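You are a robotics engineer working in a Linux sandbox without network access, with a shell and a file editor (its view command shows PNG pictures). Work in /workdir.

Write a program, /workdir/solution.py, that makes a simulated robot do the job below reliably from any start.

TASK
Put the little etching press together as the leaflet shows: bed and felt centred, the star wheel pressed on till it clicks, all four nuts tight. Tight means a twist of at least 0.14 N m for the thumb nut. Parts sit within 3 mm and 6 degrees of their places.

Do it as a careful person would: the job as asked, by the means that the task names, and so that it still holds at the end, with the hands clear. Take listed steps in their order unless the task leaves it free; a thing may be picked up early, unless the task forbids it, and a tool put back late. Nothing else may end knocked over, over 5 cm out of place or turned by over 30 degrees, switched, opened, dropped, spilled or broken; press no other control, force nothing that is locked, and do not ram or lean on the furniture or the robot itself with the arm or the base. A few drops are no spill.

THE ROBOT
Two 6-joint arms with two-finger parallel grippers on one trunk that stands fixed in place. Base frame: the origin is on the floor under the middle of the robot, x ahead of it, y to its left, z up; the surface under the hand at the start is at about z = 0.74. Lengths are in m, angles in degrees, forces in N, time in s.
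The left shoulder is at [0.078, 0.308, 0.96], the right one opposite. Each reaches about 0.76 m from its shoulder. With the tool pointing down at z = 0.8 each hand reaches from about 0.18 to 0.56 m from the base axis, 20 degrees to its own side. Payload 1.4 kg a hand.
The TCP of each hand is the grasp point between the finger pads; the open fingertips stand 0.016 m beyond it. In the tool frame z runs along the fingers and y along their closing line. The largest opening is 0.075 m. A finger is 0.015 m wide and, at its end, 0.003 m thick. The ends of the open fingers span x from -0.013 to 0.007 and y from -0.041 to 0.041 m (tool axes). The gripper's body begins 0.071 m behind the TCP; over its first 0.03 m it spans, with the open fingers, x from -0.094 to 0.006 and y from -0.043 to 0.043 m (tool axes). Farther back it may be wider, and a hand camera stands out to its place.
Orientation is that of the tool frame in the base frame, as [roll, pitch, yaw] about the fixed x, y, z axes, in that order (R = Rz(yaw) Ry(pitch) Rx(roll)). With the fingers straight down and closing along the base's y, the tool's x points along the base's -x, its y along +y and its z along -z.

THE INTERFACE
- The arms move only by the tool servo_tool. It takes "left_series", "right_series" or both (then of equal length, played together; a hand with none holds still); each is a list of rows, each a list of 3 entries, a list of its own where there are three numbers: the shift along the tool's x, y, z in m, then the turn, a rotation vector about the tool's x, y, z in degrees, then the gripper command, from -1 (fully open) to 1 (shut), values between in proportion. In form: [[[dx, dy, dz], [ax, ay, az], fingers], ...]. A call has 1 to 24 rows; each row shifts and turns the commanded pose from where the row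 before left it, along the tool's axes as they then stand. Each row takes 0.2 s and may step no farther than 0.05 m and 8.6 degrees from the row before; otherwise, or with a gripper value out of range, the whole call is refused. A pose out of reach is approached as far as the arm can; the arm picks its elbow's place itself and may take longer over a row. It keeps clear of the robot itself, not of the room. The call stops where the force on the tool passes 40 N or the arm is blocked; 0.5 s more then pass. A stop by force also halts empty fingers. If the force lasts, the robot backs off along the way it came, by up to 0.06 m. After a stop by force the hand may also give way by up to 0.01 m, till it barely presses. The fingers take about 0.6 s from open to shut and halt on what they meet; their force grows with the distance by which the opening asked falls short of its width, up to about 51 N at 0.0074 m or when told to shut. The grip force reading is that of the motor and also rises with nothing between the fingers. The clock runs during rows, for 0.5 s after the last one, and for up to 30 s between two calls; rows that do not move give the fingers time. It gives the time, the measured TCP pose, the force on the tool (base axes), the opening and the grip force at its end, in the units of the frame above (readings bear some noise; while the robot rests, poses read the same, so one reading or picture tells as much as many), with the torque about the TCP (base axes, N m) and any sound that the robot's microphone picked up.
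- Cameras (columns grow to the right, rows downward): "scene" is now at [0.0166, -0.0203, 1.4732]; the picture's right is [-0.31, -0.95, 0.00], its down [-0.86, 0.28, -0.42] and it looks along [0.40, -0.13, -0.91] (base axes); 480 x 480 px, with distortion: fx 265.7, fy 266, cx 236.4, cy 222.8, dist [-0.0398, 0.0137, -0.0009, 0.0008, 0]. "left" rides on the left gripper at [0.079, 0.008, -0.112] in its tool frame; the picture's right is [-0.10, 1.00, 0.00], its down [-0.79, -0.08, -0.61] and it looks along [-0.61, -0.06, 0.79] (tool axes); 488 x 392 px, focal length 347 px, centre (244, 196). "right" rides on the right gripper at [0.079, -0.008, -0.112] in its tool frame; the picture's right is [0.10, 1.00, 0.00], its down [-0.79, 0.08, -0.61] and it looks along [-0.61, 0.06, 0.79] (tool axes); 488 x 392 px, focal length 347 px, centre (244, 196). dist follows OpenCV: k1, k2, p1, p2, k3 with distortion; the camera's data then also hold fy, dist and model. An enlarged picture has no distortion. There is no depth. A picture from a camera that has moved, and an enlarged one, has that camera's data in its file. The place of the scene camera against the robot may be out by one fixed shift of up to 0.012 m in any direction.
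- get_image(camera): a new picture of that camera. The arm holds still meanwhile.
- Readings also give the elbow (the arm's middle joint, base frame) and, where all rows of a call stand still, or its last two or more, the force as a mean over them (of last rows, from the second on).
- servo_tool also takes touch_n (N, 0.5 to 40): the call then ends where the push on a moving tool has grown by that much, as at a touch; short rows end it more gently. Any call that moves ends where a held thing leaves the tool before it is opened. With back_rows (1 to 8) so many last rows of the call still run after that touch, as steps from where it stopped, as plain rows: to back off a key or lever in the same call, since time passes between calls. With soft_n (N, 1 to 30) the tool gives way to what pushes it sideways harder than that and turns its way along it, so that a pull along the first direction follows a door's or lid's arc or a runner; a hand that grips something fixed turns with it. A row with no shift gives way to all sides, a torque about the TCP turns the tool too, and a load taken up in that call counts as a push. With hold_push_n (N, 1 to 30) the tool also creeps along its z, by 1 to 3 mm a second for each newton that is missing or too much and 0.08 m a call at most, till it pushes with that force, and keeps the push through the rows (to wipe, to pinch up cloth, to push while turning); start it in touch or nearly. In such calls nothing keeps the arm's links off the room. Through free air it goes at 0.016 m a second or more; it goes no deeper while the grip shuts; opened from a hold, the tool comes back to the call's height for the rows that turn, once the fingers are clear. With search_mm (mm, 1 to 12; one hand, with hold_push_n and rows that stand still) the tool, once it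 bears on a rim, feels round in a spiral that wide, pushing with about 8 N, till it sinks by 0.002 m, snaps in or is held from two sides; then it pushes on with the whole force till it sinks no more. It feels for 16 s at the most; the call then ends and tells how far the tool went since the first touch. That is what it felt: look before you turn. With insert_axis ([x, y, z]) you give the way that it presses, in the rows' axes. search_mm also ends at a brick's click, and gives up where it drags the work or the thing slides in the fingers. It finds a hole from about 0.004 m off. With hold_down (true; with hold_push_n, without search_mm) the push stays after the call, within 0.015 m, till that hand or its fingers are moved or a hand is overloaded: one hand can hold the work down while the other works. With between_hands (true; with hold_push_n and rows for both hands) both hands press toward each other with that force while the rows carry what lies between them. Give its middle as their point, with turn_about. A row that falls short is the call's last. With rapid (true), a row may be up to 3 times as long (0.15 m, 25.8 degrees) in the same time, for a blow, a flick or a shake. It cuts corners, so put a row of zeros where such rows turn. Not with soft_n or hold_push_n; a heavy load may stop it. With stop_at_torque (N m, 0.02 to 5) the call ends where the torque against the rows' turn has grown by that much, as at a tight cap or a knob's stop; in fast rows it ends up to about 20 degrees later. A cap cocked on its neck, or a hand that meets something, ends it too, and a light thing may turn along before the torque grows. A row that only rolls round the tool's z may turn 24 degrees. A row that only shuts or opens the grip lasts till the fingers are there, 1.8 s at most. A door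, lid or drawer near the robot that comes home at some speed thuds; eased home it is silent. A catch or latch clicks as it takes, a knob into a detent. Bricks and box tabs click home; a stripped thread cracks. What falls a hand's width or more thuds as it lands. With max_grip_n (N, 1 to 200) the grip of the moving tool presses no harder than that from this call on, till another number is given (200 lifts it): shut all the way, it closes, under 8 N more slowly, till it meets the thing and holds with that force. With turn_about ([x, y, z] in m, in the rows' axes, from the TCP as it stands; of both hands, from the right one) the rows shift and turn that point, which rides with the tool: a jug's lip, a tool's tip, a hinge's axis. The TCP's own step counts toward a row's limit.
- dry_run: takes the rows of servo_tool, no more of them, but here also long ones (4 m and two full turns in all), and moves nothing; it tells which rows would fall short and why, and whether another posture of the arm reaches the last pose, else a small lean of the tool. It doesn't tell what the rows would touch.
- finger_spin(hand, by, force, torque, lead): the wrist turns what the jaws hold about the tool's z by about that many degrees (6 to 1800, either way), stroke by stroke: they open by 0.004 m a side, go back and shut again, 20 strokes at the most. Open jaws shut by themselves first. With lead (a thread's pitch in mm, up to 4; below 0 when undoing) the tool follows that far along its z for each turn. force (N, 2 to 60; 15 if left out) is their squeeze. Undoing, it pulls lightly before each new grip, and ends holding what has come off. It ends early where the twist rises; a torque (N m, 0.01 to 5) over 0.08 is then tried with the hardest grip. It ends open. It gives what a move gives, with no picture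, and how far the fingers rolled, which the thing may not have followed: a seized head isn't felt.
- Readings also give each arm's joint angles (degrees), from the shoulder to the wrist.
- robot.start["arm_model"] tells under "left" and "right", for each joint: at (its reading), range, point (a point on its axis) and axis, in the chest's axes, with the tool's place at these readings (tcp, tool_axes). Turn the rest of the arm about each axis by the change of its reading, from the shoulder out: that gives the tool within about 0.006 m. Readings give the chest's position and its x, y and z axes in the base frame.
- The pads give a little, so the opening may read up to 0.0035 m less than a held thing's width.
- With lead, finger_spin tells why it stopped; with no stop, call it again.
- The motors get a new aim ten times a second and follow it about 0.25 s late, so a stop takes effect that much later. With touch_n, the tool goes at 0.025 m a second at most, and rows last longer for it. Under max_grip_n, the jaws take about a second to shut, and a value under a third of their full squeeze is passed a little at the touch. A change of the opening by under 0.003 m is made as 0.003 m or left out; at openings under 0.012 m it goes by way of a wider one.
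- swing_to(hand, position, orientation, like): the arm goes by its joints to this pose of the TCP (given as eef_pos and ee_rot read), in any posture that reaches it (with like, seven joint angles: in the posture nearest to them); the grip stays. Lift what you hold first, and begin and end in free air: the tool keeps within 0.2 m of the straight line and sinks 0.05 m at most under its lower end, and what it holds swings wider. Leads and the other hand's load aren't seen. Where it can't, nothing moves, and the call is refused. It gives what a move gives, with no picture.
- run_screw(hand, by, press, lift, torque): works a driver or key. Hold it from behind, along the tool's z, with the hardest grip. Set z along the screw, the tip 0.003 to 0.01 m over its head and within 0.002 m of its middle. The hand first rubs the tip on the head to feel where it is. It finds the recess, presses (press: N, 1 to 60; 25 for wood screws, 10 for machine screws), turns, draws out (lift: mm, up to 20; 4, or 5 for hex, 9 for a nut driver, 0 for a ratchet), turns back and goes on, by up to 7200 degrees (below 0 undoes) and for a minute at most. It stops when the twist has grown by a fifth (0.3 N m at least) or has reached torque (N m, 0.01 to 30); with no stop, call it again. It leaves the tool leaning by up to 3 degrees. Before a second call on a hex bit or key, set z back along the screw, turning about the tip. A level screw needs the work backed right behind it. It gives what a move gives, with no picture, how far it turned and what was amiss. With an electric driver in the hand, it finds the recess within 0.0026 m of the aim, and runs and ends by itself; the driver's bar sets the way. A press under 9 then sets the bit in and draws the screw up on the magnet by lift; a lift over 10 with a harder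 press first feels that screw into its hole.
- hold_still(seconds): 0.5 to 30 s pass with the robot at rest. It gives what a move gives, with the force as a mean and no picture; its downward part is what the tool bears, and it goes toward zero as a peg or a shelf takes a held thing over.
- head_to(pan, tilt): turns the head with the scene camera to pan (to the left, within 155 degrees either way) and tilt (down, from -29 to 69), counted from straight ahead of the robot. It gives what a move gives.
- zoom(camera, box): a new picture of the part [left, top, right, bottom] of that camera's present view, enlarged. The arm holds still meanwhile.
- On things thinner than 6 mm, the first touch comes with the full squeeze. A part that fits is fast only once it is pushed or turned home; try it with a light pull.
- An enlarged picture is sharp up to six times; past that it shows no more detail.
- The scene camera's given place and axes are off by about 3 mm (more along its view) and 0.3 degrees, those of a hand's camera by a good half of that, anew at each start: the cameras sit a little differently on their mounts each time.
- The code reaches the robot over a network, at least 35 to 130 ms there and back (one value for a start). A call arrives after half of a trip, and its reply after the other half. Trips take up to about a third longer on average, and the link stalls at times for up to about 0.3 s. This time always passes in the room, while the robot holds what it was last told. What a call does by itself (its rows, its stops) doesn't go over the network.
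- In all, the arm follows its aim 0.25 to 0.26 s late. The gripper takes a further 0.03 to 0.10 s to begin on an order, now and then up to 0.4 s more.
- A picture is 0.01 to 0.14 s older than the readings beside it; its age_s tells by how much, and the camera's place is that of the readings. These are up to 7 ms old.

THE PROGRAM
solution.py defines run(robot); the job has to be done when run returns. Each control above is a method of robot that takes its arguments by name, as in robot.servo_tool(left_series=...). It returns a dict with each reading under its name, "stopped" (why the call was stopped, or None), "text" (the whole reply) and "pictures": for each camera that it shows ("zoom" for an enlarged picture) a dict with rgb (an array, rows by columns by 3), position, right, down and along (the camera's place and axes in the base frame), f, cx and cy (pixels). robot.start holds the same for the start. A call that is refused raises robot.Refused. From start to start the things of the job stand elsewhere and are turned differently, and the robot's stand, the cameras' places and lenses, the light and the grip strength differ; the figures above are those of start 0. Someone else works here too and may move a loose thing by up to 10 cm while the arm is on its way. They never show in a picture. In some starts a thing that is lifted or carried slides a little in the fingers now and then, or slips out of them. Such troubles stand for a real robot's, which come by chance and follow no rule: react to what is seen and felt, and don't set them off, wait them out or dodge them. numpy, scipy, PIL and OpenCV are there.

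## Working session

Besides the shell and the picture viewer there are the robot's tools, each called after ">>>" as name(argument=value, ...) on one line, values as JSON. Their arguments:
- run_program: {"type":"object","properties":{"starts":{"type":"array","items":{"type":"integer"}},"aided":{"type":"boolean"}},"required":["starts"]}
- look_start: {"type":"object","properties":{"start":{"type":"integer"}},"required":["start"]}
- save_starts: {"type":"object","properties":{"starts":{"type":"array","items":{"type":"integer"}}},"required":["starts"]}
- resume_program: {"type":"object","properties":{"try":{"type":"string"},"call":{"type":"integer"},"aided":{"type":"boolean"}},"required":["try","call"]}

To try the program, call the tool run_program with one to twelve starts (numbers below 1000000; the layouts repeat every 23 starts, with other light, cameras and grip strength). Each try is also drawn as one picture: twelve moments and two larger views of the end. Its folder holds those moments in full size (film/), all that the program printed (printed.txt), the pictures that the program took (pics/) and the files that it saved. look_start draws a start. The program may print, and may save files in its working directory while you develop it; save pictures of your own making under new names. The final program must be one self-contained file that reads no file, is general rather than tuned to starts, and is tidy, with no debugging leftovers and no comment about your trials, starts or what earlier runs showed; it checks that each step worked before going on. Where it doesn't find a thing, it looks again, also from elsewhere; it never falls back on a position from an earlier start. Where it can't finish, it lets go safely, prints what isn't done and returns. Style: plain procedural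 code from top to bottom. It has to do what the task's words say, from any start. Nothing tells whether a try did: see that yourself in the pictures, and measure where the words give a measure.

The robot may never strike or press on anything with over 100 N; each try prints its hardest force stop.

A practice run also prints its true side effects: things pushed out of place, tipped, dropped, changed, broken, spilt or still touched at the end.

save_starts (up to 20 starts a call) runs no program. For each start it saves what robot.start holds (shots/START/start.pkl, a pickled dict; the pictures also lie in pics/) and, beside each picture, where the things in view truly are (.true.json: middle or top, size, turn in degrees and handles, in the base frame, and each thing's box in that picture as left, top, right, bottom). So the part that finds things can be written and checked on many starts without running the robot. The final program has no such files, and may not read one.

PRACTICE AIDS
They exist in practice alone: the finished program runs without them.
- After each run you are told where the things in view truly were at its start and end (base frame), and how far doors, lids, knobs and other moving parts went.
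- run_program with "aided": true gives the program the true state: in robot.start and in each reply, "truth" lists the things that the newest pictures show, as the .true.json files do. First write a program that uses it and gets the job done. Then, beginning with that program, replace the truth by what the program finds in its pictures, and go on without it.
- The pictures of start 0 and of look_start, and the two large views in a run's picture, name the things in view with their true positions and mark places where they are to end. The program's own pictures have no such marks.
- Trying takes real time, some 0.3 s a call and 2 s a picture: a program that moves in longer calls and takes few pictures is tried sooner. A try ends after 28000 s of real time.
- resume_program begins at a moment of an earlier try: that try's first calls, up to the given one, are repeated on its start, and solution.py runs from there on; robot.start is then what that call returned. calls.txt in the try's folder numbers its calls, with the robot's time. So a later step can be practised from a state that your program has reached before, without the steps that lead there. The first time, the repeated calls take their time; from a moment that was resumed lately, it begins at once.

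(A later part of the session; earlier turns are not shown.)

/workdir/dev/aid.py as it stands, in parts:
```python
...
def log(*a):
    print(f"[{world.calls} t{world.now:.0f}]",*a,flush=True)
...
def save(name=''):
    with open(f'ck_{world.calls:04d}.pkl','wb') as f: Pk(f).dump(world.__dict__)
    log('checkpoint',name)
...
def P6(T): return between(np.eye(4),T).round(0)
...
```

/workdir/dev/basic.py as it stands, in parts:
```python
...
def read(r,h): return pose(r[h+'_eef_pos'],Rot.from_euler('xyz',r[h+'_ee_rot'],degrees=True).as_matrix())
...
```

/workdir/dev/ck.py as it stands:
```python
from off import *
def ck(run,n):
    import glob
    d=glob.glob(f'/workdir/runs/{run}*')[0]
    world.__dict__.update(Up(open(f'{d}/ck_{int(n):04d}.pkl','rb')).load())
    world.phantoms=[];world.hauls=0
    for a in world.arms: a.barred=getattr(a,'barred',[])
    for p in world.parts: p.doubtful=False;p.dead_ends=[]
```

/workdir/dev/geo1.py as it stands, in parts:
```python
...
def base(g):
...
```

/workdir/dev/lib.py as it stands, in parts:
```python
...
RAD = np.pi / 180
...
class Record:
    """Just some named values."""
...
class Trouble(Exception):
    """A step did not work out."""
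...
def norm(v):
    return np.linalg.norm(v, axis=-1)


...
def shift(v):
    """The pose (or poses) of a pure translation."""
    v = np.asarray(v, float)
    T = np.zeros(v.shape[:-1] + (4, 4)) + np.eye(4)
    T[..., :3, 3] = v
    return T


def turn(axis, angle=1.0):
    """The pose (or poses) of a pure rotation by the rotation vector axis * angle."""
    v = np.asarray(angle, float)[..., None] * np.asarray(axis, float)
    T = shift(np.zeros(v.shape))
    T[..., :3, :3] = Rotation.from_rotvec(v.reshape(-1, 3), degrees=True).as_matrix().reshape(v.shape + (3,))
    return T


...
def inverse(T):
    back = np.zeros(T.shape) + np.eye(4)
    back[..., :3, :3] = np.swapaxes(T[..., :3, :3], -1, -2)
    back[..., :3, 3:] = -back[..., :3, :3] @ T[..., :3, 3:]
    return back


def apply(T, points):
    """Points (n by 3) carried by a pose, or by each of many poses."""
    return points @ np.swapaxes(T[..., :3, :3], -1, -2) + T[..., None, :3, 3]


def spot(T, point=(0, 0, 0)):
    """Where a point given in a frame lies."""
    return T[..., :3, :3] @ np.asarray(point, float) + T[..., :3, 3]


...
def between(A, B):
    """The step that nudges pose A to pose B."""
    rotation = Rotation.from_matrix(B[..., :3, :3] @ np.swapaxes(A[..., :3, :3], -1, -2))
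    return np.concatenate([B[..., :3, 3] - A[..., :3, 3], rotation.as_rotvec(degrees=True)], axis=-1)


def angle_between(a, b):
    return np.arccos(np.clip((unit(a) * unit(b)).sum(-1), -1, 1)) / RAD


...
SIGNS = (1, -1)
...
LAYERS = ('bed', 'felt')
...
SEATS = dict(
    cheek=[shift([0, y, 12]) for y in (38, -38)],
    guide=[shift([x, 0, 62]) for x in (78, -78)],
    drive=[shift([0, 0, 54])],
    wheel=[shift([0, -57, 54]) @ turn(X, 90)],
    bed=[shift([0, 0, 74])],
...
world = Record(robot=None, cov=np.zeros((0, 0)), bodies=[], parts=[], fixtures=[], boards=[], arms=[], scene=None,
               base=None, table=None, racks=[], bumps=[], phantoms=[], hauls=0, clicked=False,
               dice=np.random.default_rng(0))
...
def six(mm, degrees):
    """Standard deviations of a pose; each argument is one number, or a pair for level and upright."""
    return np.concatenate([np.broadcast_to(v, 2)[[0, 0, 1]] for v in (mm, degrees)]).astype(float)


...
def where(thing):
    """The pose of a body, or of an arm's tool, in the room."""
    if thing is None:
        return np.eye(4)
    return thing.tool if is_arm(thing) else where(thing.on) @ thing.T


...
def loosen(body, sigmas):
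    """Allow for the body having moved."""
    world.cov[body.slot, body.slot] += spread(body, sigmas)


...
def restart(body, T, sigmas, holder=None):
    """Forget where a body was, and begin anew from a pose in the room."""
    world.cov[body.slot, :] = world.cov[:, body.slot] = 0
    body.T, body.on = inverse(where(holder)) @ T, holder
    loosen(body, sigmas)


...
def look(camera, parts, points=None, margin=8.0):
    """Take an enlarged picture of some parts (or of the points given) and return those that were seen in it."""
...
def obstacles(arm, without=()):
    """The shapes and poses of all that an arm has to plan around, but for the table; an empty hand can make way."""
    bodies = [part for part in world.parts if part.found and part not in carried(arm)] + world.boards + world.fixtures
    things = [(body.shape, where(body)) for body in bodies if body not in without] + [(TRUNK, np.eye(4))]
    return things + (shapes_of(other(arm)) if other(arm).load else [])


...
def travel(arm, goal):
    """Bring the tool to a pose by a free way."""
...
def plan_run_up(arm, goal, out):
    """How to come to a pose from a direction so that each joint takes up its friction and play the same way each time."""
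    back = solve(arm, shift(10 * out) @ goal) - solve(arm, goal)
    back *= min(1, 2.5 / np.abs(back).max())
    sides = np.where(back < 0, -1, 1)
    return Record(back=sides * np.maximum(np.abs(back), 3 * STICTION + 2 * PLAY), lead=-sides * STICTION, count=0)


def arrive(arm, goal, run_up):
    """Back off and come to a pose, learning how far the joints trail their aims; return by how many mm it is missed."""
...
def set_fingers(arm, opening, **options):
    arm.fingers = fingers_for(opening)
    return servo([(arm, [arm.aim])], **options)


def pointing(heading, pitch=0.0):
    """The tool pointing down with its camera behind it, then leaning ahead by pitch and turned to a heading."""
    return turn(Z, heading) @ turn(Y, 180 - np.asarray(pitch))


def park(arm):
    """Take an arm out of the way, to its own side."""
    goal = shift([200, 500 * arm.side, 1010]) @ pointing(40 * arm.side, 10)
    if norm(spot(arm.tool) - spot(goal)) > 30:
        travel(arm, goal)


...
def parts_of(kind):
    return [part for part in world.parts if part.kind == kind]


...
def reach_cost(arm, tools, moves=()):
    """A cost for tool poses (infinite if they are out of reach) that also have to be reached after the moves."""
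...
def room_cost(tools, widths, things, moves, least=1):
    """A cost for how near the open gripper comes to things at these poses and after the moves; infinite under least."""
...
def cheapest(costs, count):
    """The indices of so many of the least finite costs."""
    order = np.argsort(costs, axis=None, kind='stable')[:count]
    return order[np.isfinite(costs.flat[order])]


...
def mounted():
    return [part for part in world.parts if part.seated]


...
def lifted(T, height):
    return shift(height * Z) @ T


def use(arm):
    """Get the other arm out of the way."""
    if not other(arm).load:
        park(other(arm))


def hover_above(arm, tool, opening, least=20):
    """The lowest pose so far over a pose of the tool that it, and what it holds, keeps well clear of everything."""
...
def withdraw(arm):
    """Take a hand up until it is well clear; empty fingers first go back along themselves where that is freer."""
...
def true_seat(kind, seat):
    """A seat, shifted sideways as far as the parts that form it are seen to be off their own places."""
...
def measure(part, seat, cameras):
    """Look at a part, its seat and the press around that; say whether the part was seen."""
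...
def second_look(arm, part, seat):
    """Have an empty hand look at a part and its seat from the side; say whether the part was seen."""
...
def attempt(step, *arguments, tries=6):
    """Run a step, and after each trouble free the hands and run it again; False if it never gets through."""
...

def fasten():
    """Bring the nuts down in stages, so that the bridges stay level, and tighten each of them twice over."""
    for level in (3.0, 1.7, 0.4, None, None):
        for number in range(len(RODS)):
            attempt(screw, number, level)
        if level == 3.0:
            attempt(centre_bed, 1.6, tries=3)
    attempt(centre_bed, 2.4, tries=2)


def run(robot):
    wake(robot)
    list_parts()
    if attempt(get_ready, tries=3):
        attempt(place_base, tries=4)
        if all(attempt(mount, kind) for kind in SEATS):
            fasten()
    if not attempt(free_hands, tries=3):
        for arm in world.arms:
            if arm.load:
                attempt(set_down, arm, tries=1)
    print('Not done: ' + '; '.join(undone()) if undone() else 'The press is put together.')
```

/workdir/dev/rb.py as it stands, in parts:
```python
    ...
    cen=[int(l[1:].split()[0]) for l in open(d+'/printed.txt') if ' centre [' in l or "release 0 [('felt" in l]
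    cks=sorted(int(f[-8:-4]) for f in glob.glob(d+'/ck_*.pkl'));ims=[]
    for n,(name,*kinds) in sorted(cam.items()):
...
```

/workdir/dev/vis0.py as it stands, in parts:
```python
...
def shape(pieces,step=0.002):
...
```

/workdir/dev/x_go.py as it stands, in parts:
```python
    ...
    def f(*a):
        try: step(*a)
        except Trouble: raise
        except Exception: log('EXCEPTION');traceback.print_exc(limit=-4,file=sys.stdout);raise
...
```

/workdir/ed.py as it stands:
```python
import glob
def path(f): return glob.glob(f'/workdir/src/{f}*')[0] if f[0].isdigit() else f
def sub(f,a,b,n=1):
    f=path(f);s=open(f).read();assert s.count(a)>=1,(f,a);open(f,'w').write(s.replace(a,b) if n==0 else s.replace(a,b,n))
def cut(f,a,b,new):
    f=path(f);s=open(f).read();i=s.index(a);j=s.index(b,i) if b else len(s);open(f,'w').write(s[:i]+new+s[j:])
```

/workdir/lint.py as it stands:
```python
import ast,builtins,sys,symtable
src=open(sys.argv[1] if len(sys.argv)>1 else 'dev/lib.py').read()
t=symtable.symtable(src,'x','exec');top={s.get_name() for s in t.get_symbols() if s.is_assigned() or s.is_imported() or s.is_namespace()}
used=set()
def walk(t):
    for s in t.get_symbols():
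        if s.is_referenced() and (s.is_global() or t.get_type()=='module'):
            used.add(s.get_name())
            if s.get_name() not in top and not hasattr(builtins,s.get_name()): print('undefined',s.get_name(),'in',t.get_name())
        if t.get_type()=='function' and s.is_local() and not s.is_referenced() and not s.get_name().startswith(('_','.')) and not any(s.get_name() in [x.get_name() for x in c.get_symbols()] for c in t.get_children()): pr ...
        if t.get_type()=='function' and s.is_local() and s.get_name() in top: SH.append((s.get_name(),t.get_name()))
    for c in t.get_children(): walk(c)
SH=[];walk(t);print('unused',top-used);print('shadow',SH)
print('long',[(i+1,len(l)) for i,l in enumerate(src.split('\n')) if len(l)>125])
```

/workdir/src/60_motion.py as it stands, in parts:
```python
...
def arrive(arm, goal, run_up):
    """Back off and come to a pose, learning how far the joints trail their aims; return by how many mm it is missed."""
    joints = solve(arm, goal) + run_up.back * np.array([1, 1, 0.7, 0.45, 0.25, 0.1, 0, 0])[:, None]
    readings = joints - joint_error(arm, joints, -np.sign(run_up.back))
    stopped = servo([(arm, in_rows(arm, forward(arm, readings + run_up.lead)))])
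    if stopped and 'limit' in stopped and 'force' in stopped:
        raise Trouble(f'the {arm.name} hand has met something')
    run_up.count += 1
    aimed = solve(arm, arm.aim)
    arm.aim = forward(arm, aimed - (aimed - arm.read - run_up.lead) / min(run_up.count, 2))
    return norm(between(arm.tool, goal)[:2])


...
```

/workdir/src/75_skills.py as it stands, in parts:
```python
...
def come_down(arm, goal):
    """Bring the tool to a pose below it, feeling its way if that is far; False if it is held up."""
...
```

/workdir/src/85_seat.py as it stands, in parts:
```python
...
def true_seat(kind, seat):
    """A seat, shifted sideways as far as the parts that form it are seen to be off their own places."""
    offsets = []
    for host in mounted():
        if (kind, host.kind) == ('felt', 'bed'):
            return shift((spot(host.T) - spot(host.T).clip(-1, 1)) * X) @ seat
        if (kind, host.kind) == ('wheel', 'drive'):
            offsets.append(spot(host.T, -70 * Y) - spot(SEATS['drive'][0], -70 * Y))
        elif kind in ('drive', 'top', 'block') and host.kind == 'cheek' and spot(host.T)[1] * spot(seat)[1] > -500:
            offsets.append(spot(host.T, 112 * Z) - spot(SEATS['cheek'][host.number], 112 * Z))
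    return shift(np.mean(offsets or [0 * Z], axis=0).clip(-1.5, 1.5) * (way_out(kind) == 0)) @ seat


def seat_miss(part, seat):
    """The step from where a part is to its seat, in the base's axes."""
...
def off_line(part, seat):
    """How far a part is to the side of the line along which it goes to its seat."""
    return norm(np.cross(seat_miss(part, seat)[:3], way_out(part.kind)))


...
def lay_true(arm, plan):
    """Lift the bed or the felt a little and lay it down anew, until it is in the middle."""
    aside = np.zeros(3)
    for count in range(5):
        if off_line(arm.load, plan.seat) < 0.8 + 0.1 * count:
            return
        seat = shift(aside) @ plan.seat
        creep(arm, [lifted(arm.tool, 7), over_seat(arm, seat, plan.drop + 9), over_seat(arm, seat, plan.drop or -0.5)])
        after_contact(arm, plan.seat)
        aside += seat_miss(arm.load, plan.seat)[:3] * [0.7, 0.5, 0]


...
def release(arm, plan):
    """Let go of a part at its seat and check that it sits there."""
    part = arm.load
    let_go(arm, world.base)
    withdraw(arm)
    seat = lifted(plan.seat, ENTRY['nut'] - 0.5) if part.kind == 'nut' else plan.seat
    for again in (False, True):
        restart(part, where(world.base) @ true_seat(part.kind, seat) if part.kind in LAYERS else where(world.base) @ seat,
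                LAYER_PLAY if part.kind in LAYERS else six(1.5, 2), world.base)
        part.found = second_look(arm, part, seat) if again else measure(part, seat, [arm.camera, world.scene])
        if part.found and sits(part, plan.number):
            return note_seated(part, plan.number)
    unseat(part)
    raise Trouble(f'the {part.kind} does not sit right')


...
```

```bash
cd /workdir; python3 - <<'E'
from ed import *
sub('60',"if stopped and 'limit' in stopped and 'force' in stopped:","if stopped and 'passed its limit' in stopped:")
sub('85',"""        restart(part, where(world.base) @ true_seat(part.kind, seat) if part.kind in LAYERS else where(world.base) @ seat,
                LAYER_PLAY if part.kind in LAYERS else six(1.5, 2), world.base)
""","""        restart(part, where(world.base) @ seat, LAYER_PLAY if part.kind in LAYERS else six(1.5, 2), world.base)
""")
s=open('src/87_fasten.py').read().rstrip('\n')+'\n';open('src/87_fasten.py','w').write(s)
open('src/88_centre.py','w').write('''

# ---------------------------------------------------------------- the bed and the felt in the middle

# How far short of an end a finger is set down before it pushes.
SPARE = 5.0


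def off_centre():
    """How far the bed and the felt are from the middle of the press, in the base's axes."""
    return np.array([spot(inverse(where(world.base)) @ where(part)) * [1, 1, 0] for part in mounted() if part.kind in LAYERS])


def watch_bed():
    """Look where the bed, which rolls at a touch, and the felt on it are now."""
    bed, felt = (parts_of(kind)[0] for kind in LAYERS)
    loosen(bed, 1.3 * LAYER_PLAY)
    loosen(felt, 0.3 * LAYER_PLAY)
    for arm in world.arms:
        park(arm)
    measure(bed, SEATS['bed'][0], [world.scene])
    any(second_look(arm, bed, SEATS['bed'][0]) for arm in world.arms[::1 if spot(where(bed))[1] > 0 else -1])
    log('centre', off_centre().round(1).tolist())


def best_push(part, move, raised_by):
    """The arm, and its tool's pose in the frame of the bed or the felt, with the back of a finger at the end to push."""
    half, best = part.shape.high, Record(cost=np.inf)
    aside, inward, roll = np.array(list(itertools.product(range(-50, 51, 10), range(-20, 26, 5), SIGNS))).T
    depth = dict(bed=6.5, felt=3.2)[part.kind] - raised_by
    tips = np.c_[half[0] + depth * np.tan((14 + inward).clip(0) * RAD), 0 * aside, half[2] - depth + 6 * np.abs(np.sin(aside * RAD))]
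    turned = turn(Z, 180 * (move > 0)) @ shift(tips) @ turn(Y, -inward) @ turn(X, aside) @ pointing(90 * roll)
    for arm, opening in itertools.product(world.arms, (24, 46)):
        tools = turned @ shift(-np.c_[1 + 0 * roll, roll * (opening / 2 + 3), 16 + 0 * roll])
        costs = reach_cost(arm, where(part) @ tools, [25 * Z]) + (inward / dict(bed=15, felt=7)[part.kind]) ** 2
        costs[(inward < 0) & (part.kind == 'felt')] = np.inf
        some = cheapest(costs, 60)
        things = obstacles(arm, [layer for layer in mounted() if layer.kind in LAYERS])
        costs = costs[some] + room_cost(where(part) @ tools[some], np.full(len(some), opening + 2 * abs(move)), things, [20 * Z], 2)
        for i in cheapest(costs, 1):
            best = min(best, Record(cost=costs[i], arm=arm, tool=tools[some[i]], opening=opening), key=lambda push: push.cost)
    if best.cost == np.inf:
        raise Trouble(f'no way to push the {part.kind}')
    return best


def push_end(part, move, raised_by=0.0):
    """Move the bed or the felt along the press by so many mm: set a finger beside its end, and open the fingers."""
    push, way = best_push(part, move, raised_by), np.sign(move) * X
    arm, narrow = push.arm, push.opening - 2 * SPARE

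    def look_at_end():
        look(arm.camera, [world.base, part], apply(where(part), part.shape.corners[part.shape.corners @ way < 0]), 30)

    use(arm)
    set_fingers(arm, narrow, max_grip_n=15)
    travel(arm, hover_above(arm, where(part) @ push.tool, push.opening))
    look_at_end()
    if not come_down(arm, lifted(where(part) @ push.tool, 22)):
        raise Trouble(f'the fingers do not get to the end of the {part.kind}')
    run_up = plan_run_up(arm, where(part) @ push.tool, Z)
    arrive(arm, lifted(where(part) @ push.tool, 10), run_up)
    loosen(part, 0.3 * LAYER_PLAY)
    look_at_end()
    goal = spot(part.T) @ way + abs(move)
    for height in (5, 0):
        arrive(arm, lifted(where(part) @ push.tool, height), run_up)
    reach = between(arm.tool, where(part) @ push.tool)[:3] @ where(part)[:3, :3] @ way - 0.7
    for _ in range(3):
        left = goal - spot(part.T) @ way
        log('push', part.kind, f'left {left:.1f} reach {reach:.1f} open {arm.opening:.1f}', between(arm.tool, where(part) @ push.tool).round(1), arm.force)
        if left < 0.5:
            break
        reach += left
        set_fingers(arm, push.opening + 2 * reach)
        set_fingers(arm, narrow)
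        part.T = shift(left * way) @ part.T
        loosen(part, 0.5 * LAYER_PLAY)
        look_at_end()
    withdraw(arm)


def centre_felt():
    """While the felt still lies free, push it to the middle of the bed."""
    felt = parts_of('felt')[0]
    for raised_by in (0, 0.8, -0.8):
        watch_bed()
        if abs(spot(felt.T)[0]) < 1.2:
            return
        push_end(felt, -spot(felt.T)[0], raised_by)


def centre_bed(within):
    """Unless the bed and the felt are so near to the middle of the press, push the bed until they are."""
    moves = np.arange(-10, 10.1, 0.1)
    for _ in range(3):
        watch_bed()
        worst = norm(off_centre() + moves[:, None, None] * X).max(1)
        if norm(off_centre()).max() < max(within, worst.min() + 0.5):
            return
        push_end(parts_of('bed')[0], moves[worst.argmin()])
''')
sub('90',"""        if level == 3.0:
            attempt(centre_bed, 1.6, tries=3)
    attempt(centre_bed, 2.4, tries=2)
""","""        if level and level > 1:
            attempt(centre_bed, 1.5, tries=2)
    attempt(watch_bed, tries=2)
""")
sub('90',"""def fasten():""","""def assemble():
    \"\"\"Mount the parts in the leaflet's order; False if one does not get to its place.\"\"\"
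    for kind in SEATS:
        if not attempt(mount, kind):
            return False
        if kind == 'felt':
            attempt(centre_felt, tries=2)
    return True


def fasten():""")
sub('90',"        if all(attempt(mount, kind) for kind in SEATS):\n","        if assemble():\n")
sub('dev/ck.py',"p.doubtful=False;p.dead_ends=[]","p.doubtful=False;p.dead_ends=[];p.twists=getattr(p,'twists',[])")
E
cat build.py; cat dev/lib.py | head -5; cat > dev/t21.py <<'E'
from ck import *
import glob
for d in sorted(glob.glob('/workdir/runs/0[34]*_start*')):
    cks=sorted(int(f[-8:-4]) for f in glob.glob(d+'/ck_*.pkl'))
    if not cks or int(d.split('/')[-1][:3])<37: continue
    run=d.split('/')[-1]
    try: ck(run,cks[-1])
    except Exception as e: print(run,e);continue
    if not parts_of('cheek')[0].seated: continue
    for a in world.arms: a.load=None
    s=f'{run} {P6(world.base.T)[[0,1,5]]}'
    for stage,kind in(('felt','felt'),('nut','bed')):
        order=list(SEATS)
        for k in order:
            for i,p in enumerate(parts_of(k)):
                if order.index(k)<=order.index(stage): restart(p,where(world.base)@SEATS[k][i],six(1,1),world.base);p.seated=p.found=True;p.number=i
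                else: p.found=p.seated=False
        for move in(3,-3) if kind=='felt' else (6,-6):
            t0=time.time()
            try:
                b=best_push(parts_of(kind)[0],move,0);s+=f' | {kind}{move:+} {b.arm.name[0]} c{b.cost:.0f} o{b.opening} l{angle_between(b.tool[:3,2],-Z):.0f}/{np.arcsin(abs(b.tool[2,1]))/RAD:.0f}'
            except Trouble: s+=f' | {kind}{move:+} NONE'
    print(s,f'{time.time()-t0:.1f}s',flush=True)
E
python3 build.py dev/x_go.py; cd dev; python3 t21.py
```

```text
import sys,glob,re
src=''.join(open(f).read() for f in sorted(glob.glob('/workdir/src/*.py')))
open('/workdir/dev/lib.py','w').write(src)
if len(sys.argv)>1:
    src+='\n\nimport sys;sys.path.insert(0,"/workdir/dev")\n'+open('/workdir/dev/aid.py').read()+'\n'+open(sys.argv[1]).read()
open('/workdir/solution.py','w').write(src)
print(len(src.split('\n')),'lines')
"""Put the little etching press together.

Every part has a model made of convex pieces. The models' edges are fitted to the pictures, and one Kalman
filter keeps the poses of all parts together with the errors of both arms and of all cameras. Grasps and paths
are planned against the same models. Lengths are in mm and angles in degrees, except in the calls to the robot.
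3533 lines
037_start18 [ 433.   69. -105.] | felt+3 l c0 o24 l10/0 | felt-3 l c0 o24 l10/0 | bed+6 l c0 o24 l0/0 | bed-6 r c0 o24 l0/0 0.1s
037_start20 [ 417.  -43. -105.] | felt+3 l c0 o24 l10/0 | felt-3 r c0 o24 l10/0 | bed+6 l c0 o24 l10/0 | bed-6 r c0 o24 l0/0 0.1s
037_start21 [ 405.  -18. -164.] | felt+3 l c1 o24 l20/0 | felt-3 r c0 o24 l10/0 | bed+6 l c1 o24 l30/0 | bed-6 l c0 o24 l0/0 0.2s
037_start22 [411. -54.  16.] | felt+3 l c0 o24 l10/0 | felt-3 r c3 o24 l30/0 | bed+6 r c0 o24 l0/0 | bed-6 r c1 o24 l14/10 0.1s
037_start23 [339. -66.   2.] | felt+3 l c0 o24 l10/0 | felt-3 r c0 o24 l10/0 | bed+6 r c7 o24 l33/15 | bed-6 r c0 o24 l0/0 0.1s
037_start30 [390. -53.  16.] | felt+3 l c0 o24 l10/0 | felt-3 r c0 o24 l0/0 | bed+6 r c0 o24 l0/0 | bed-6 r c0 o24 l11/5 0.1s
038_start24 [ 357.  -50. -162.] | felt+3 r c0 o24 l10/0 | felt-3 l c0 o24 l10/0 | bed+6 r c0 o24 l10/0 | bed-6 l c0 o24 l0/0 0.1s
038_start26 [524. 111. -84.] | felt+3 l c0 o24 l10/0 | felt-3 l c3 o24 l30/0 | bed+6 l c0 o24 l10/0 | bed-6 r c1 o24 l30/0 0.1s
038_start33 [ 419.  -49. -108.] | felt+3 l c0 o24 l10/0 | felt-3 r c0 o24 l10/0 | bed+6 l c0 o24 l10/0 | bed-6 r c0 o24 l0/0 0.1s
038_start34 [442.  95.  15.] | felt+3 l c0 o24 l10/0 | felt-3 l c2 o24 l10/0 | bed+6 l c0 o24 l0/0 | bed-6 l c0 o24 l21/5 0.1s
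038_start39 [506.  31.   7.] | felt+3 l c0 o24 l10/0 | felt-3 l c4 o24 l50/0 | bed+6 l c0 o24 l0/0 | bed-6 l c3 o24 l51/10 0.0s
038_start42 [ 478.  121. -103.] | felt+3 l c0 o24 l10/0 | felt-3 l c0 o24 l10/0 | bed+6 l c0 o24 l10/0 | bed-6 r c0 o46 l11/5 0.1s
039_start23 [347. -64.  -0.] | felt+3 r c0 o24 l10/0 | felt-3 r c0 o24 l10/0 | bed+6 l c4 o24 l33/15 | bed-6 r c0 o24 l10/0 0.1s
039_start34 [447. 104.  15.] | felt+3 l c0 o24 l10/0 | felt-3 l c2 o24 l10/0 | bed+6 l c0 o24 l0/0 | bed-6 l c0 o24 l21/5 0.1s
040_start36 [401. -10. -16.] | felt+3 r c0 o24 l10/0 | felt-3 r c1 o24 l20/0 | bed+6 l c0 o24 l0/0 | bed-6 r c0 o24 l21/5 0.1s
040_start37 [ 416.  -38. -104.] | felt+3 l c0 o24 l10/0 | felt-3 r c0 o24 l10/0 | bed+6 l c0 o24 l10/0 | bed-6 r c0 o24 l0/0 0.1s
040_start43 [ 442.  -41. -106.] | felt+3 l c0 o46 l10/0 | felt-3 r c0 o24 l10/0 | bed+6 l c0 o24 l10/0 | bed-6 r c0 o24 l0/0 0.1s
040_start49 [510. 102. -76.] | felt+3 l c0 o24 l10/0 | felt-3 r c3 o46 l30/0 | bed+6 l c0 o24 l0/0 | bed-6 r c1 o24 l30/0 0.1s
040_start62 [506.  30.   8.] | felt+3 l c0 o24 l10/0 | felt-3 l c4 o24 l50/0 | bed+6 l c0 o24 l0/0 | bed-6 l c3 o24 l51/10 0.0s
040_start65 [390. 121. -85.] | felt+3 l c0 o24 l10/0 | felt-3 l c0 o24 l10/0 | bed+6 l c0 o24 l0/0 | bed-6 l c0 o24 l0/0 0.1s
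042_start44 [419. -15.  15.] | felt+3 r c0 o24 l10/0 | felt-3 l c3 o24 l50/0 | bed+6 l c0 o24 l0/0 | bed-6 l c1 o24 l30/5 0.1s
042_start60 [452.   1.  17.] | felt+3 r c0 o24 l10/0 | felt-3 l c3 o24 l50/0 | bed+6 l c0 o24 l0/0 | bed-6 l c1 o24 l30/5 0.0s
042_start66 [ 444.  -41. -105.] | felt+3 l c0 o46 l10/0 | felt-3 r c0 o24 l10/0 | bed+6 l c0 o24 l10/0 | bed-6 r c0 o24 l0/0 0.1s
042_start72 [ 444.  102. -121.] | felt+3 l c0 o24 l10/0 | felt-3 l c0 o24 l10/0 | bed+6 l c0 o24 l10/0 | bed-6 r c0 o24 l0/0 0.1s
042_start85 [505.  30.  31.] | felt+3 r c0 o46 l10/0 | felt-3 l c3 o24 l50/0 | bed+6 r c0 o24 l0/0 | bed-6 l c1 o24 l40/0 0.0s
042_start88 [ 459.  162. -164.] | felt+3 l c1 o24 l10/0 | felt-3 l c0 o24 l10/0 | bed+6 l c0 o24 l21/5 | bed-6 l c0 o24 l0/0 0.1s
```

```bash
cd /workdir; grep -n "^LOOKS" -A4 src/55*; python3 - <<'E'
from ed import *
sub('85',"return shift((spot(host.T) - spot(host.T).clip(-1, 1)) * X) @ seat","return shift(spot(host.T) * X) @ seat")
sub('85',"if off_line(arm.load, plan.seat) < 0.8 + 0.1 * count:","if norm(seat_miss(arm.load, plan.seat)[:2] * [0.6, 1]) < 0.8 + 0.1 * count:")
sub('88',"""    arm, narrow = push.arm, push.opening - 2 * SPARE

    def look_at_end():
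        look(arm.camera, [world.base, part], apply(where(part), part.shape.corners[part.shape.corners @ way < 0]), 30)
""","""    arm, narrow, moving = push.arm, push.opening - 2 * SPARE, layers()[:1 + LAYERS.index(part.kind)]

    def look_at_end(share):
        for layer in moving:
            loosen(layer, share * LAYER_PLAY)
        ends = [apply(where(layer), layer.shape.corners[layer.shape.corners @ way < 0]) for layer in layers()]
        look(arm.camera, [world.base] + moving, np.concatenate(ends), 20)
""")
sub('88',"""    look_at_end()
    if not come""","""    look_at_end(0.1)
    if not come""")
sub('88',"""    loosen(part, 0.3 * LAYER_PLAY)
    look_at_end()
""","""    look_at_end(0.3)
""")
sub('88',"""        set_fingers(arm, push.opening + 2 * reach)
        set_fingers(arm, narrow)
        part.T = shift(left * way) @ part.T
        loosen(part, 0.5 * LAYER_PLAY)
        look_at_end()
""","""        for opening in (push.opening + 2 * reach - 3.5, push.opening + 2 * reach, narrow):
            set_fingers(arm, opening)
        part.T = shift(left * way) @ part.T
        look_at_end(0.5)
""")
sub('88',"""def off_centre():""","""def layers():
    return [part for kind in LAYERS for part in parts_of(kind) if part.seated]


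def off_centre():""")
sub('88',"for part in mounted() if part.kind in LAYERS])","for part in layers()])")
sub('88',"bed, felt = (parts_of(kind)[0] for kind in LAYERS)","bed, felt = layers()")
sub('88',"things = obstacles(arm, [layer for layer in mounted() if layer.kind in LAYERS])","things = obstacles(arm, layers())")
sub('88',"    felt = parts_of('felt')[0]\n","    felt = layers()[1]\n")
sub('88',"push_end(parts_of('bed')[0], moves","push_end(layers()[0], moves")
E
cat dev/x_go.py > dev/x_push.py; cat >> dev/x_push.py <<'E'
def assemble():
    for kind in ('cheek','guide','drive','bed','felt'): attempt(mount,kind)
    attempt(centre_felt,tries=1);save('felt1')
    log('TEST felt');attempt(push_end,layers()[1],2.5 if spot(where(world.base))[1]>0 else -2.5,tries=1)
    attempt(centre_felt,tries=1);save('felt2')
    attempt(mount,'top')
    log('TEST bed');attempt(watch_bed,tries=1);attempt(push_end,layers()[0],5,tries=1)
    attempt(centre_bed,1.5,tries=1);save('bed')
    return False
_os=open_seats
def open_seats(kind): return [] if kind=='wheel' and mounted() else _os(kind)
E
python3 build.py dev/x_push.py; python3 lint.py | head -30
```

```text
10:LOOKS = dict(base='blue', cheek='blue brass', bed='brown', bridge='red', felt='white', guide='white grey',
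11-             drive='grey white', top='black grey', wheel='black grey white red', block='brass', nut='brass')
12-
13-# The ways that a part may lie: its tilt about x, after a spin about z.
14-RESTS = dict(base=[(0, 0)], cheek=[(0, 0), (90, 0), (90, 90), (180, 0)], bed=[(0, 0), (90, 0)], felt=[(0, 0)],
3549 lines
unused local c in genexpr
unused local key in gather
unused local close in gap
unused local inner in gripper_shape
unused local weights in gravity_load
unused local frames in limbs
unused local screws in sway
unused local part in screens
unused local view in screens
unused local prior in fit
unused local view in floor_seen
unused local uv in floor_seen
unused local least in blobs
unused local labels in blobs
unused local stats in blobs
unused local yaws in guesses
unused local in_front in unexplained
unused local colours in search
unused local arm in carried
unused local without in obstacles
unused local height in raised
unused local inward in raised
unused local out in raised
unused local top in route
unused local up in route
unused local level in route
unused local shares in nearest_on
unused local first in servo
unused local kind in parts_of
unused local count in note_red_mark
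```

>>> run_program(starts=[25,27])

```text
start 25: the program ran to its end; ended at 979 s after 547 calls; force stops 0; side effects: none; picture: runs/043_start25/film.png
truly, at the start (base frame, m): press base middle [0.562, 0.009, 0.817], turned 54.0 degrees; side cheek middle [0.655, 0.32, 0.805], turned -90.0 degrees; pressure block middle [0.495, 0.35, 0.763], turned -90.0 degrees; bridge bar middle [0.575, 0.32, 0.762], turned -90.0 degrees; guide roller middle [0.5, 0.23, 0.756], turned -90.0 degrees; side cheek middle [0.655, 0.21, 0.805], turned -90.0 degrees; pressure block middle [0.495, 0.29, 0.763], turned -90.0 degrees; bridge bar middle [0.575, 0.21, 0.762], turned -90.0 degrees; guide roller middle [0.5, 0.178, 0.756], turned -90.0 degrees; long drive roller middle [0.468, -0.186, 0.764], turned -90.0 degrees; black top roller middle [0.48, -0.248, 0.764], turned -90.0 degrees; press bed middle [0.652, -0.265, 0.762], turned -90.0 degrees; press felt middle [0.57, -0.295, 0.759], turned -90.0 degrees; star wheel middle [0.46, -0.358, 0.765], turned 162.0 degrees; thumb nut middle [0.4, 0.291, 0.756], turned 18.0 degrees; thumb nut middle [0.444, 0.28, 0.756], turned 114.0 degrees
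truly, at the end (base frame, m): press base middle [0.456, 0.053, 0.817], turned 16.0 degrees; side cheek middle [0.446, 0.089, 0.812], turned -164.0 degrees; pressure block middle [0.495, 0.35, 0.763], turned -90.0 degrees; bridge bar middle [0.575, 0.32, 0.762], turned -90.0 degrees; guide roller middle [0.531, 0.074, 0.806], turned -164.0 degrees; side cheek middle [0.467, 0.015, 0.812], turned -164.0 degrees; pressure block middle [0.495, 0.29, 0.763], turned -90.0 degrees; bridge bar middle [0.575, 0.21, 0.762], turned -90.0 degrees; guide roller middle [0.38, 0.032, 0.806], turned -164.0 degrees; long drive roller middle [0.46, 0.04, 0.798], turned 15.0 degrees; black top roller middle [0.457, 0.052, 0.843], turned 15.0 degrees; press bed middle [0.456, 0.053, 0.818], turned -165.0 degrees; press felt middle [0.457, 0.052, 0.825], turned -165.0 degrees; star wheel middle [0.46, -0.358, 0.765], turned 162.0 degrees; thumb nut middle [0.4, 0.291, 0.756], turned 18.0 degrees; thumb nut middle [0.444, 0.28, 0.756], turned 114.0 degrees
 
[530 t945] arrive [ 0.8 -0.7  0.8 -0.2 -0.2  0. ] 
[530 t945] push bed left 3.4 reach -1.3 open 13.9 [ 0.8 -0.7  0.8 -0.2 -0.2  0. ] [-5.5  2.2  0.6]
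[534 t950]    see left base True 0.69 n200 s2.4 [ 0.1  1.4  1.2  0.1 -0.  -0. ] 
[534 t950]    see left bed True 0.80 n139 s2.1 [ 2.6  0.4 -0.1 -0.   0.1 -0.3] 
[534 t950] push bed left 2.7 reach 2.1 open 15.7 [-1.3 -1.1  1.1 -0.4  0.3 -0.3] [-0.93  0.15  0.03]
[538 t954]    see left base True 0.69 n195 s1.9 [ 0.4  1.4  0.9  0.1  0.  -0. ] 
[538 t954]    see left bed True 0.79 n150 s1.2 [-0.1 -0.2 -0.1 -0.   0.2 -0.1] 
[538 t954] push bed left 0.1 reach 4.8 open 15.7 [-5.5 -1.4 -0.5 -0.4  0.6 -0.4] [-0.18  0.1   0.51]
[539 t956]    slide left miss [ 0.3 -0.   6.8 -0.1 -0.3 -0.1] F [-0.2 -0.7 -1.3]
[542 t964]    see scene base True 0.73 n765 s3.5 [-1.9 -1.   3.3  0.4  0.   0.1] 
[542 t964]    see scene cheek True 0.79 n413 s1.6 [-2.2 -1.1  2.7  0.   0.1 -0. ] 
[542 t964]    see scene cheek True 0.80 n257 s1.8 [-2.2 -0.5  2.7 -0.   0.1 -0.2] 
[542 t964]    see scene felt True 0.84 n291 s1.9 [ 1.8  0.1 -2.2 -0.2 -0.4  0.7] 
[542 t964]    see scene drive True 0.76 n48 s1.0 [ 5.   0.6 -8.1 -0.3 -0.1  0. ] 
[542 t964]    see scene bed True 0.82 n390 s2.1 [-0.9  0.1  1.7 -0.4 -0.2  0.2] 
[542 t964] measure True bed miss [-1.   0.3  0.7 -0.2 -0.1  0.4] in hand  
[545 t972]    see left base True 0.74 n636 s2.6 [-0.7  1.3  0.1  0.   0.3  0.1] 
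[545 t972]    see left cheek True 0.78 n387 s1.7 [ 0.8 -0.5 -0.9 -0.1 -0.   0.1] 
[545 t972]    see left cheek True 0.83 n158 s0.6 [ 0.4 -0.5 -0.8 -0.   0.  -0. ] 
[545 t972]    see left felt True 0.86 n130 s1.2 [-0.4  0.2  0.2  0.1 -0.1  0.2] 
[545 t972]    see left drive False 0.70 n20 s1.6 [ 1.1 -1.3 -2.2  0.1  0.   0.1] 
[545 t972]    see left bed True 0.81 n254 s2.5 [-0.2 -0.2 -0.   0.2 -0.3  0.2] 
[545 t972] measure True bed miss [-0.6  0.3  0.7 -0.2  0.1  0.3] in hand  
[547 t979] centre [[0.6, -0.3, 0.0], [0.7, -0.5, 0.0]]
[547 t979] checkpoint bed
[547 t979] checkpoint trouble?
Not done: a block is not in its place; a bridge is not in its place; a nut is not in its place; the wheel has not clicked; a nut is not tight; a nut is not tight; a nut is not tight; a nut is not tight
[547 t979] checkpoint end
[547 t979] END [('cheek', [-0.9, 0.2, 0.3]), ('cheek', [-0.9, 0.9, 0.2]), ('bed', [-0.6, 0.3, 0.7]), ('felt', [-0.0, 0.5, 0.5]), ('guide', [0.0, -0.6, 0.0]), ('guide', [-0.0, -0.2, 0.0]), ('drive', [-0.1, 1.1, -0.1]), ('top', [-0.0, 1.9, 0.0])]
[547 t979] cpu 105 rss 536

start 27: the program ran to its end; ended at 1087 s after 604 calls; force stops 0; side effects: none; picture: runs/043_start27/film.png
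truly, at the start (base frame, m): press base middle [0.581, 0.061, 0.817], turned -132.0 degrees; side cheek middle [0.655, 0.37, 0.805], turned -90.0 degrees; pressure block middle [0.519, 0.424, 0.763], turned 149.0 degrees; bridge bar middle [0.575, 0.37, 0.762], turned -90.0 degrees; guide roller middle [0.5, 0.28, 0.756], turned -90.0 degrees; side cheek middle [0.655, 0.26, 0.805], turned -90.0 degrees; pressure block middle [0.459, 0.378, 0.763], turned 106.0 degrees; bridge bar middle [0.575, 0.26, 0.762], turned -90.0 degrees; guide roller middle [0.5, 0.228, 0.756], turned -90.0 degrees; long drive roller middle [0.471, -0.123, 0.764], turned -92.0 degrees; black top roller middle [0.481, -0.185, 0.764], turned -92.0 degrees; press bed middle [0.652, -0.207, 0.762], turned -92.0 degrees; press felt middle [0.569, -0.235, 0.759], turned -92.0 degrees; star wheel middle [0.439, -0.288, 0.765], turned -73.0 degrees; thumb nut middle [0.427, 0.426, 0.756], turned -31.0 degrees; thumb nut middle [0.418, 0.344, 0.756], turned -90.0 degrees
truly, at the end (base frame, m): press base middle [0.448, 0.061, 0.817], turned -105.0 degrees; side cheek middle [0.485, 0.052, 0.812], turned -105.0 degrees; pressure block middle [0.519, 0.425, 0.763], turned 149.0 degrees; bridge bar middle [0.575, 0.37, 0.762], turned -90.0 degrees; guide roller middle [0.428, -0.014, 0.806], turned -105.0 degrees; side cheek middle [0.41, 0.072, 0.812], turned -105.0 degrees; pressure block middle [0.459, 0.379, 0.763], turned 106.0 degrees; bridge bar middle [0.575, 0.261, 0.762], turned -90.0 degrees; guide roller middle [0.467, 0.137, 0.806], turned -105.0 degrees; long drive roller middle [0.436, 0.066, 0.798], turned -105.0 degrees; black top roller middle [0.447, 0.062, 0.842], turned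 75.0 degrees; press bed middle [0.461, 0.115, 0.818], turned -106.0 degrees; press felt middle [0.457, 0.098, 0.825], turned 74.0 degrees; star wheel middle [0.439, -0.288, 0.765], turned -73.0 degrees; thumb nut middle [0.427, 0.427, 0.756], turned -31.0 degrees; thumb nut middle [0.418, 0.345, 0.756], turned -90.0 degrees
1038]    see scene bed True 0.80 n227 s2.5 [ 2.3  5.7 -0.4  0.3  0.4  0.3] 
[582 t1038] measure True bed miss [47.6  0.3  1.2 -1.  -0.1  1.2] in hand  
[585 t1045]    see left base True 0.70 n623 s2.3 [-0.7 -1.   0.5 -0.3 -0.1  0. ] 
[585 t1045]    see left cheek True 0.82 n120 s0.9 [ 0.9  0.2 -0.4 -0.  -0.   0. ] 
[585 t1045]    see left cheek True 0.80 n419 s3.2 [ 0.2  0.5 -0.6 -0.  -0.1  0.3] 
[585 t1045]    see left felt True 0.79 n116 s3.6 [ 2.  -0.1 -0.2  0.7  0.7  0.5] 
[585 t1045]    see left drive True 0.65 n79 s3.4 [-0.8  0.4  1.1  0.   0.1 -0.3] 
[585 t1045]    see left bed True 0.72 n185 s2.0 [0.7 0.1 0.3 0.2 0.1 0. ] 
[585 t1045] measure True bed miss [47.7 -0.1  0.8 -0.7 -0.2  1.1] in hand  
[587 t1053] centre [[-47.7, 0.1, 0.0], [-30.2, 0.0, 0.0]]
[591 t1062]    see right base True 0.68 n135 s2.6 [ 0.2 -0.  -0.4 -0.3  0.1 -0.2] 
[591 t1062]    see right bed True 0.81 n107 s2.1 [ 1.7  1.7 -1.4  0.1 -0.1 -0.1] 
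[592 t1063]    slide right miss [-0.9 -1.  -1.1 -0.3  0.4 -0.1] F [-0.3  0.5  2.3]
[593 t1066] arrive [-0.3 -0.8  0.3 -0.3 -0.1  0.3] 
[594 t1066]    see right base True 0.63 n238 s2.9 [-1.5 -0.   1.   0.1  0.2  0.2] 
[594 t1066]    see right bed True 0.80 n67 s1.7 [ 1.1  0.9 -1.   0.  -0.2  0.1] 
[595 t1068] arrive [ 0.  -0.3 -0.5 -0.1  0.2 -0.3] 
[596 t1070] arrive [ 0.8  0.2  0.7  0.5 -0.1 -0.1] 
[596 t1070] push bed left 10.0 reach -0.3 open 35.6 [ 0.8  0.2  0.7  0.5 -0.1 -0.1] [-2.4 -0.1  1.4]
[600 t1075]    see right base True 0.65 n258 s2.6 [-2.2  0.3  1.  -0.   0.1  0.2] 
[600 t1075]    see right bed False 0.20 n73 s1.7 [ 1.3  2.6 -0.7  0.  -0.1 -0.2] 
[600 t1075] push bed left -0.0 reach 9.7 open 35.6 [-3.7 -9.3  2.3  0.1 -0.  -0.1] [-0.77 -0.15  0.68]
[601 t1077]    slide right miss [ 0.1 -0.1  2.7 -0.2  0.2 -0. ] F [ 0.1  0.3 -2.2]
[601 t1077] checkpoint bed
[601 t1077] checkpoint trouble?
[602 t1078]    slide right miss [ 0.7 -0.4 -0.2 -0.  -0.  -0.1] F [ 0.   0.4 -1.4]
Not done: a block is not in its place; a bridge is not in its place; a nut is not in its place; the wheel has not clicked; the bed is not in the middle; the felt is not in the middle; a nut is not tight; a nut is not tight; a nut is not tight; a nut is not tight
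[604 t1086] checkpoint end
[604 t1086] END [('cheek', [0.6, -1.1, 0.2]), ('cheek', [0.3, -0.2, 0.2]), ('bed', [37.7, -0.5, 1.2]), ('felt', [-17.6, -0.3, 0.9]), ('guide', [0.0, 0.1, 0.0]), ('guide', [-0.0, -0.4, 0.0]), ('drive', [0.2, 0.3, -0.4]), ('top', [-0.0, 1.2, 0.0])]
[604 t1086] cpu 125 rss 539
```

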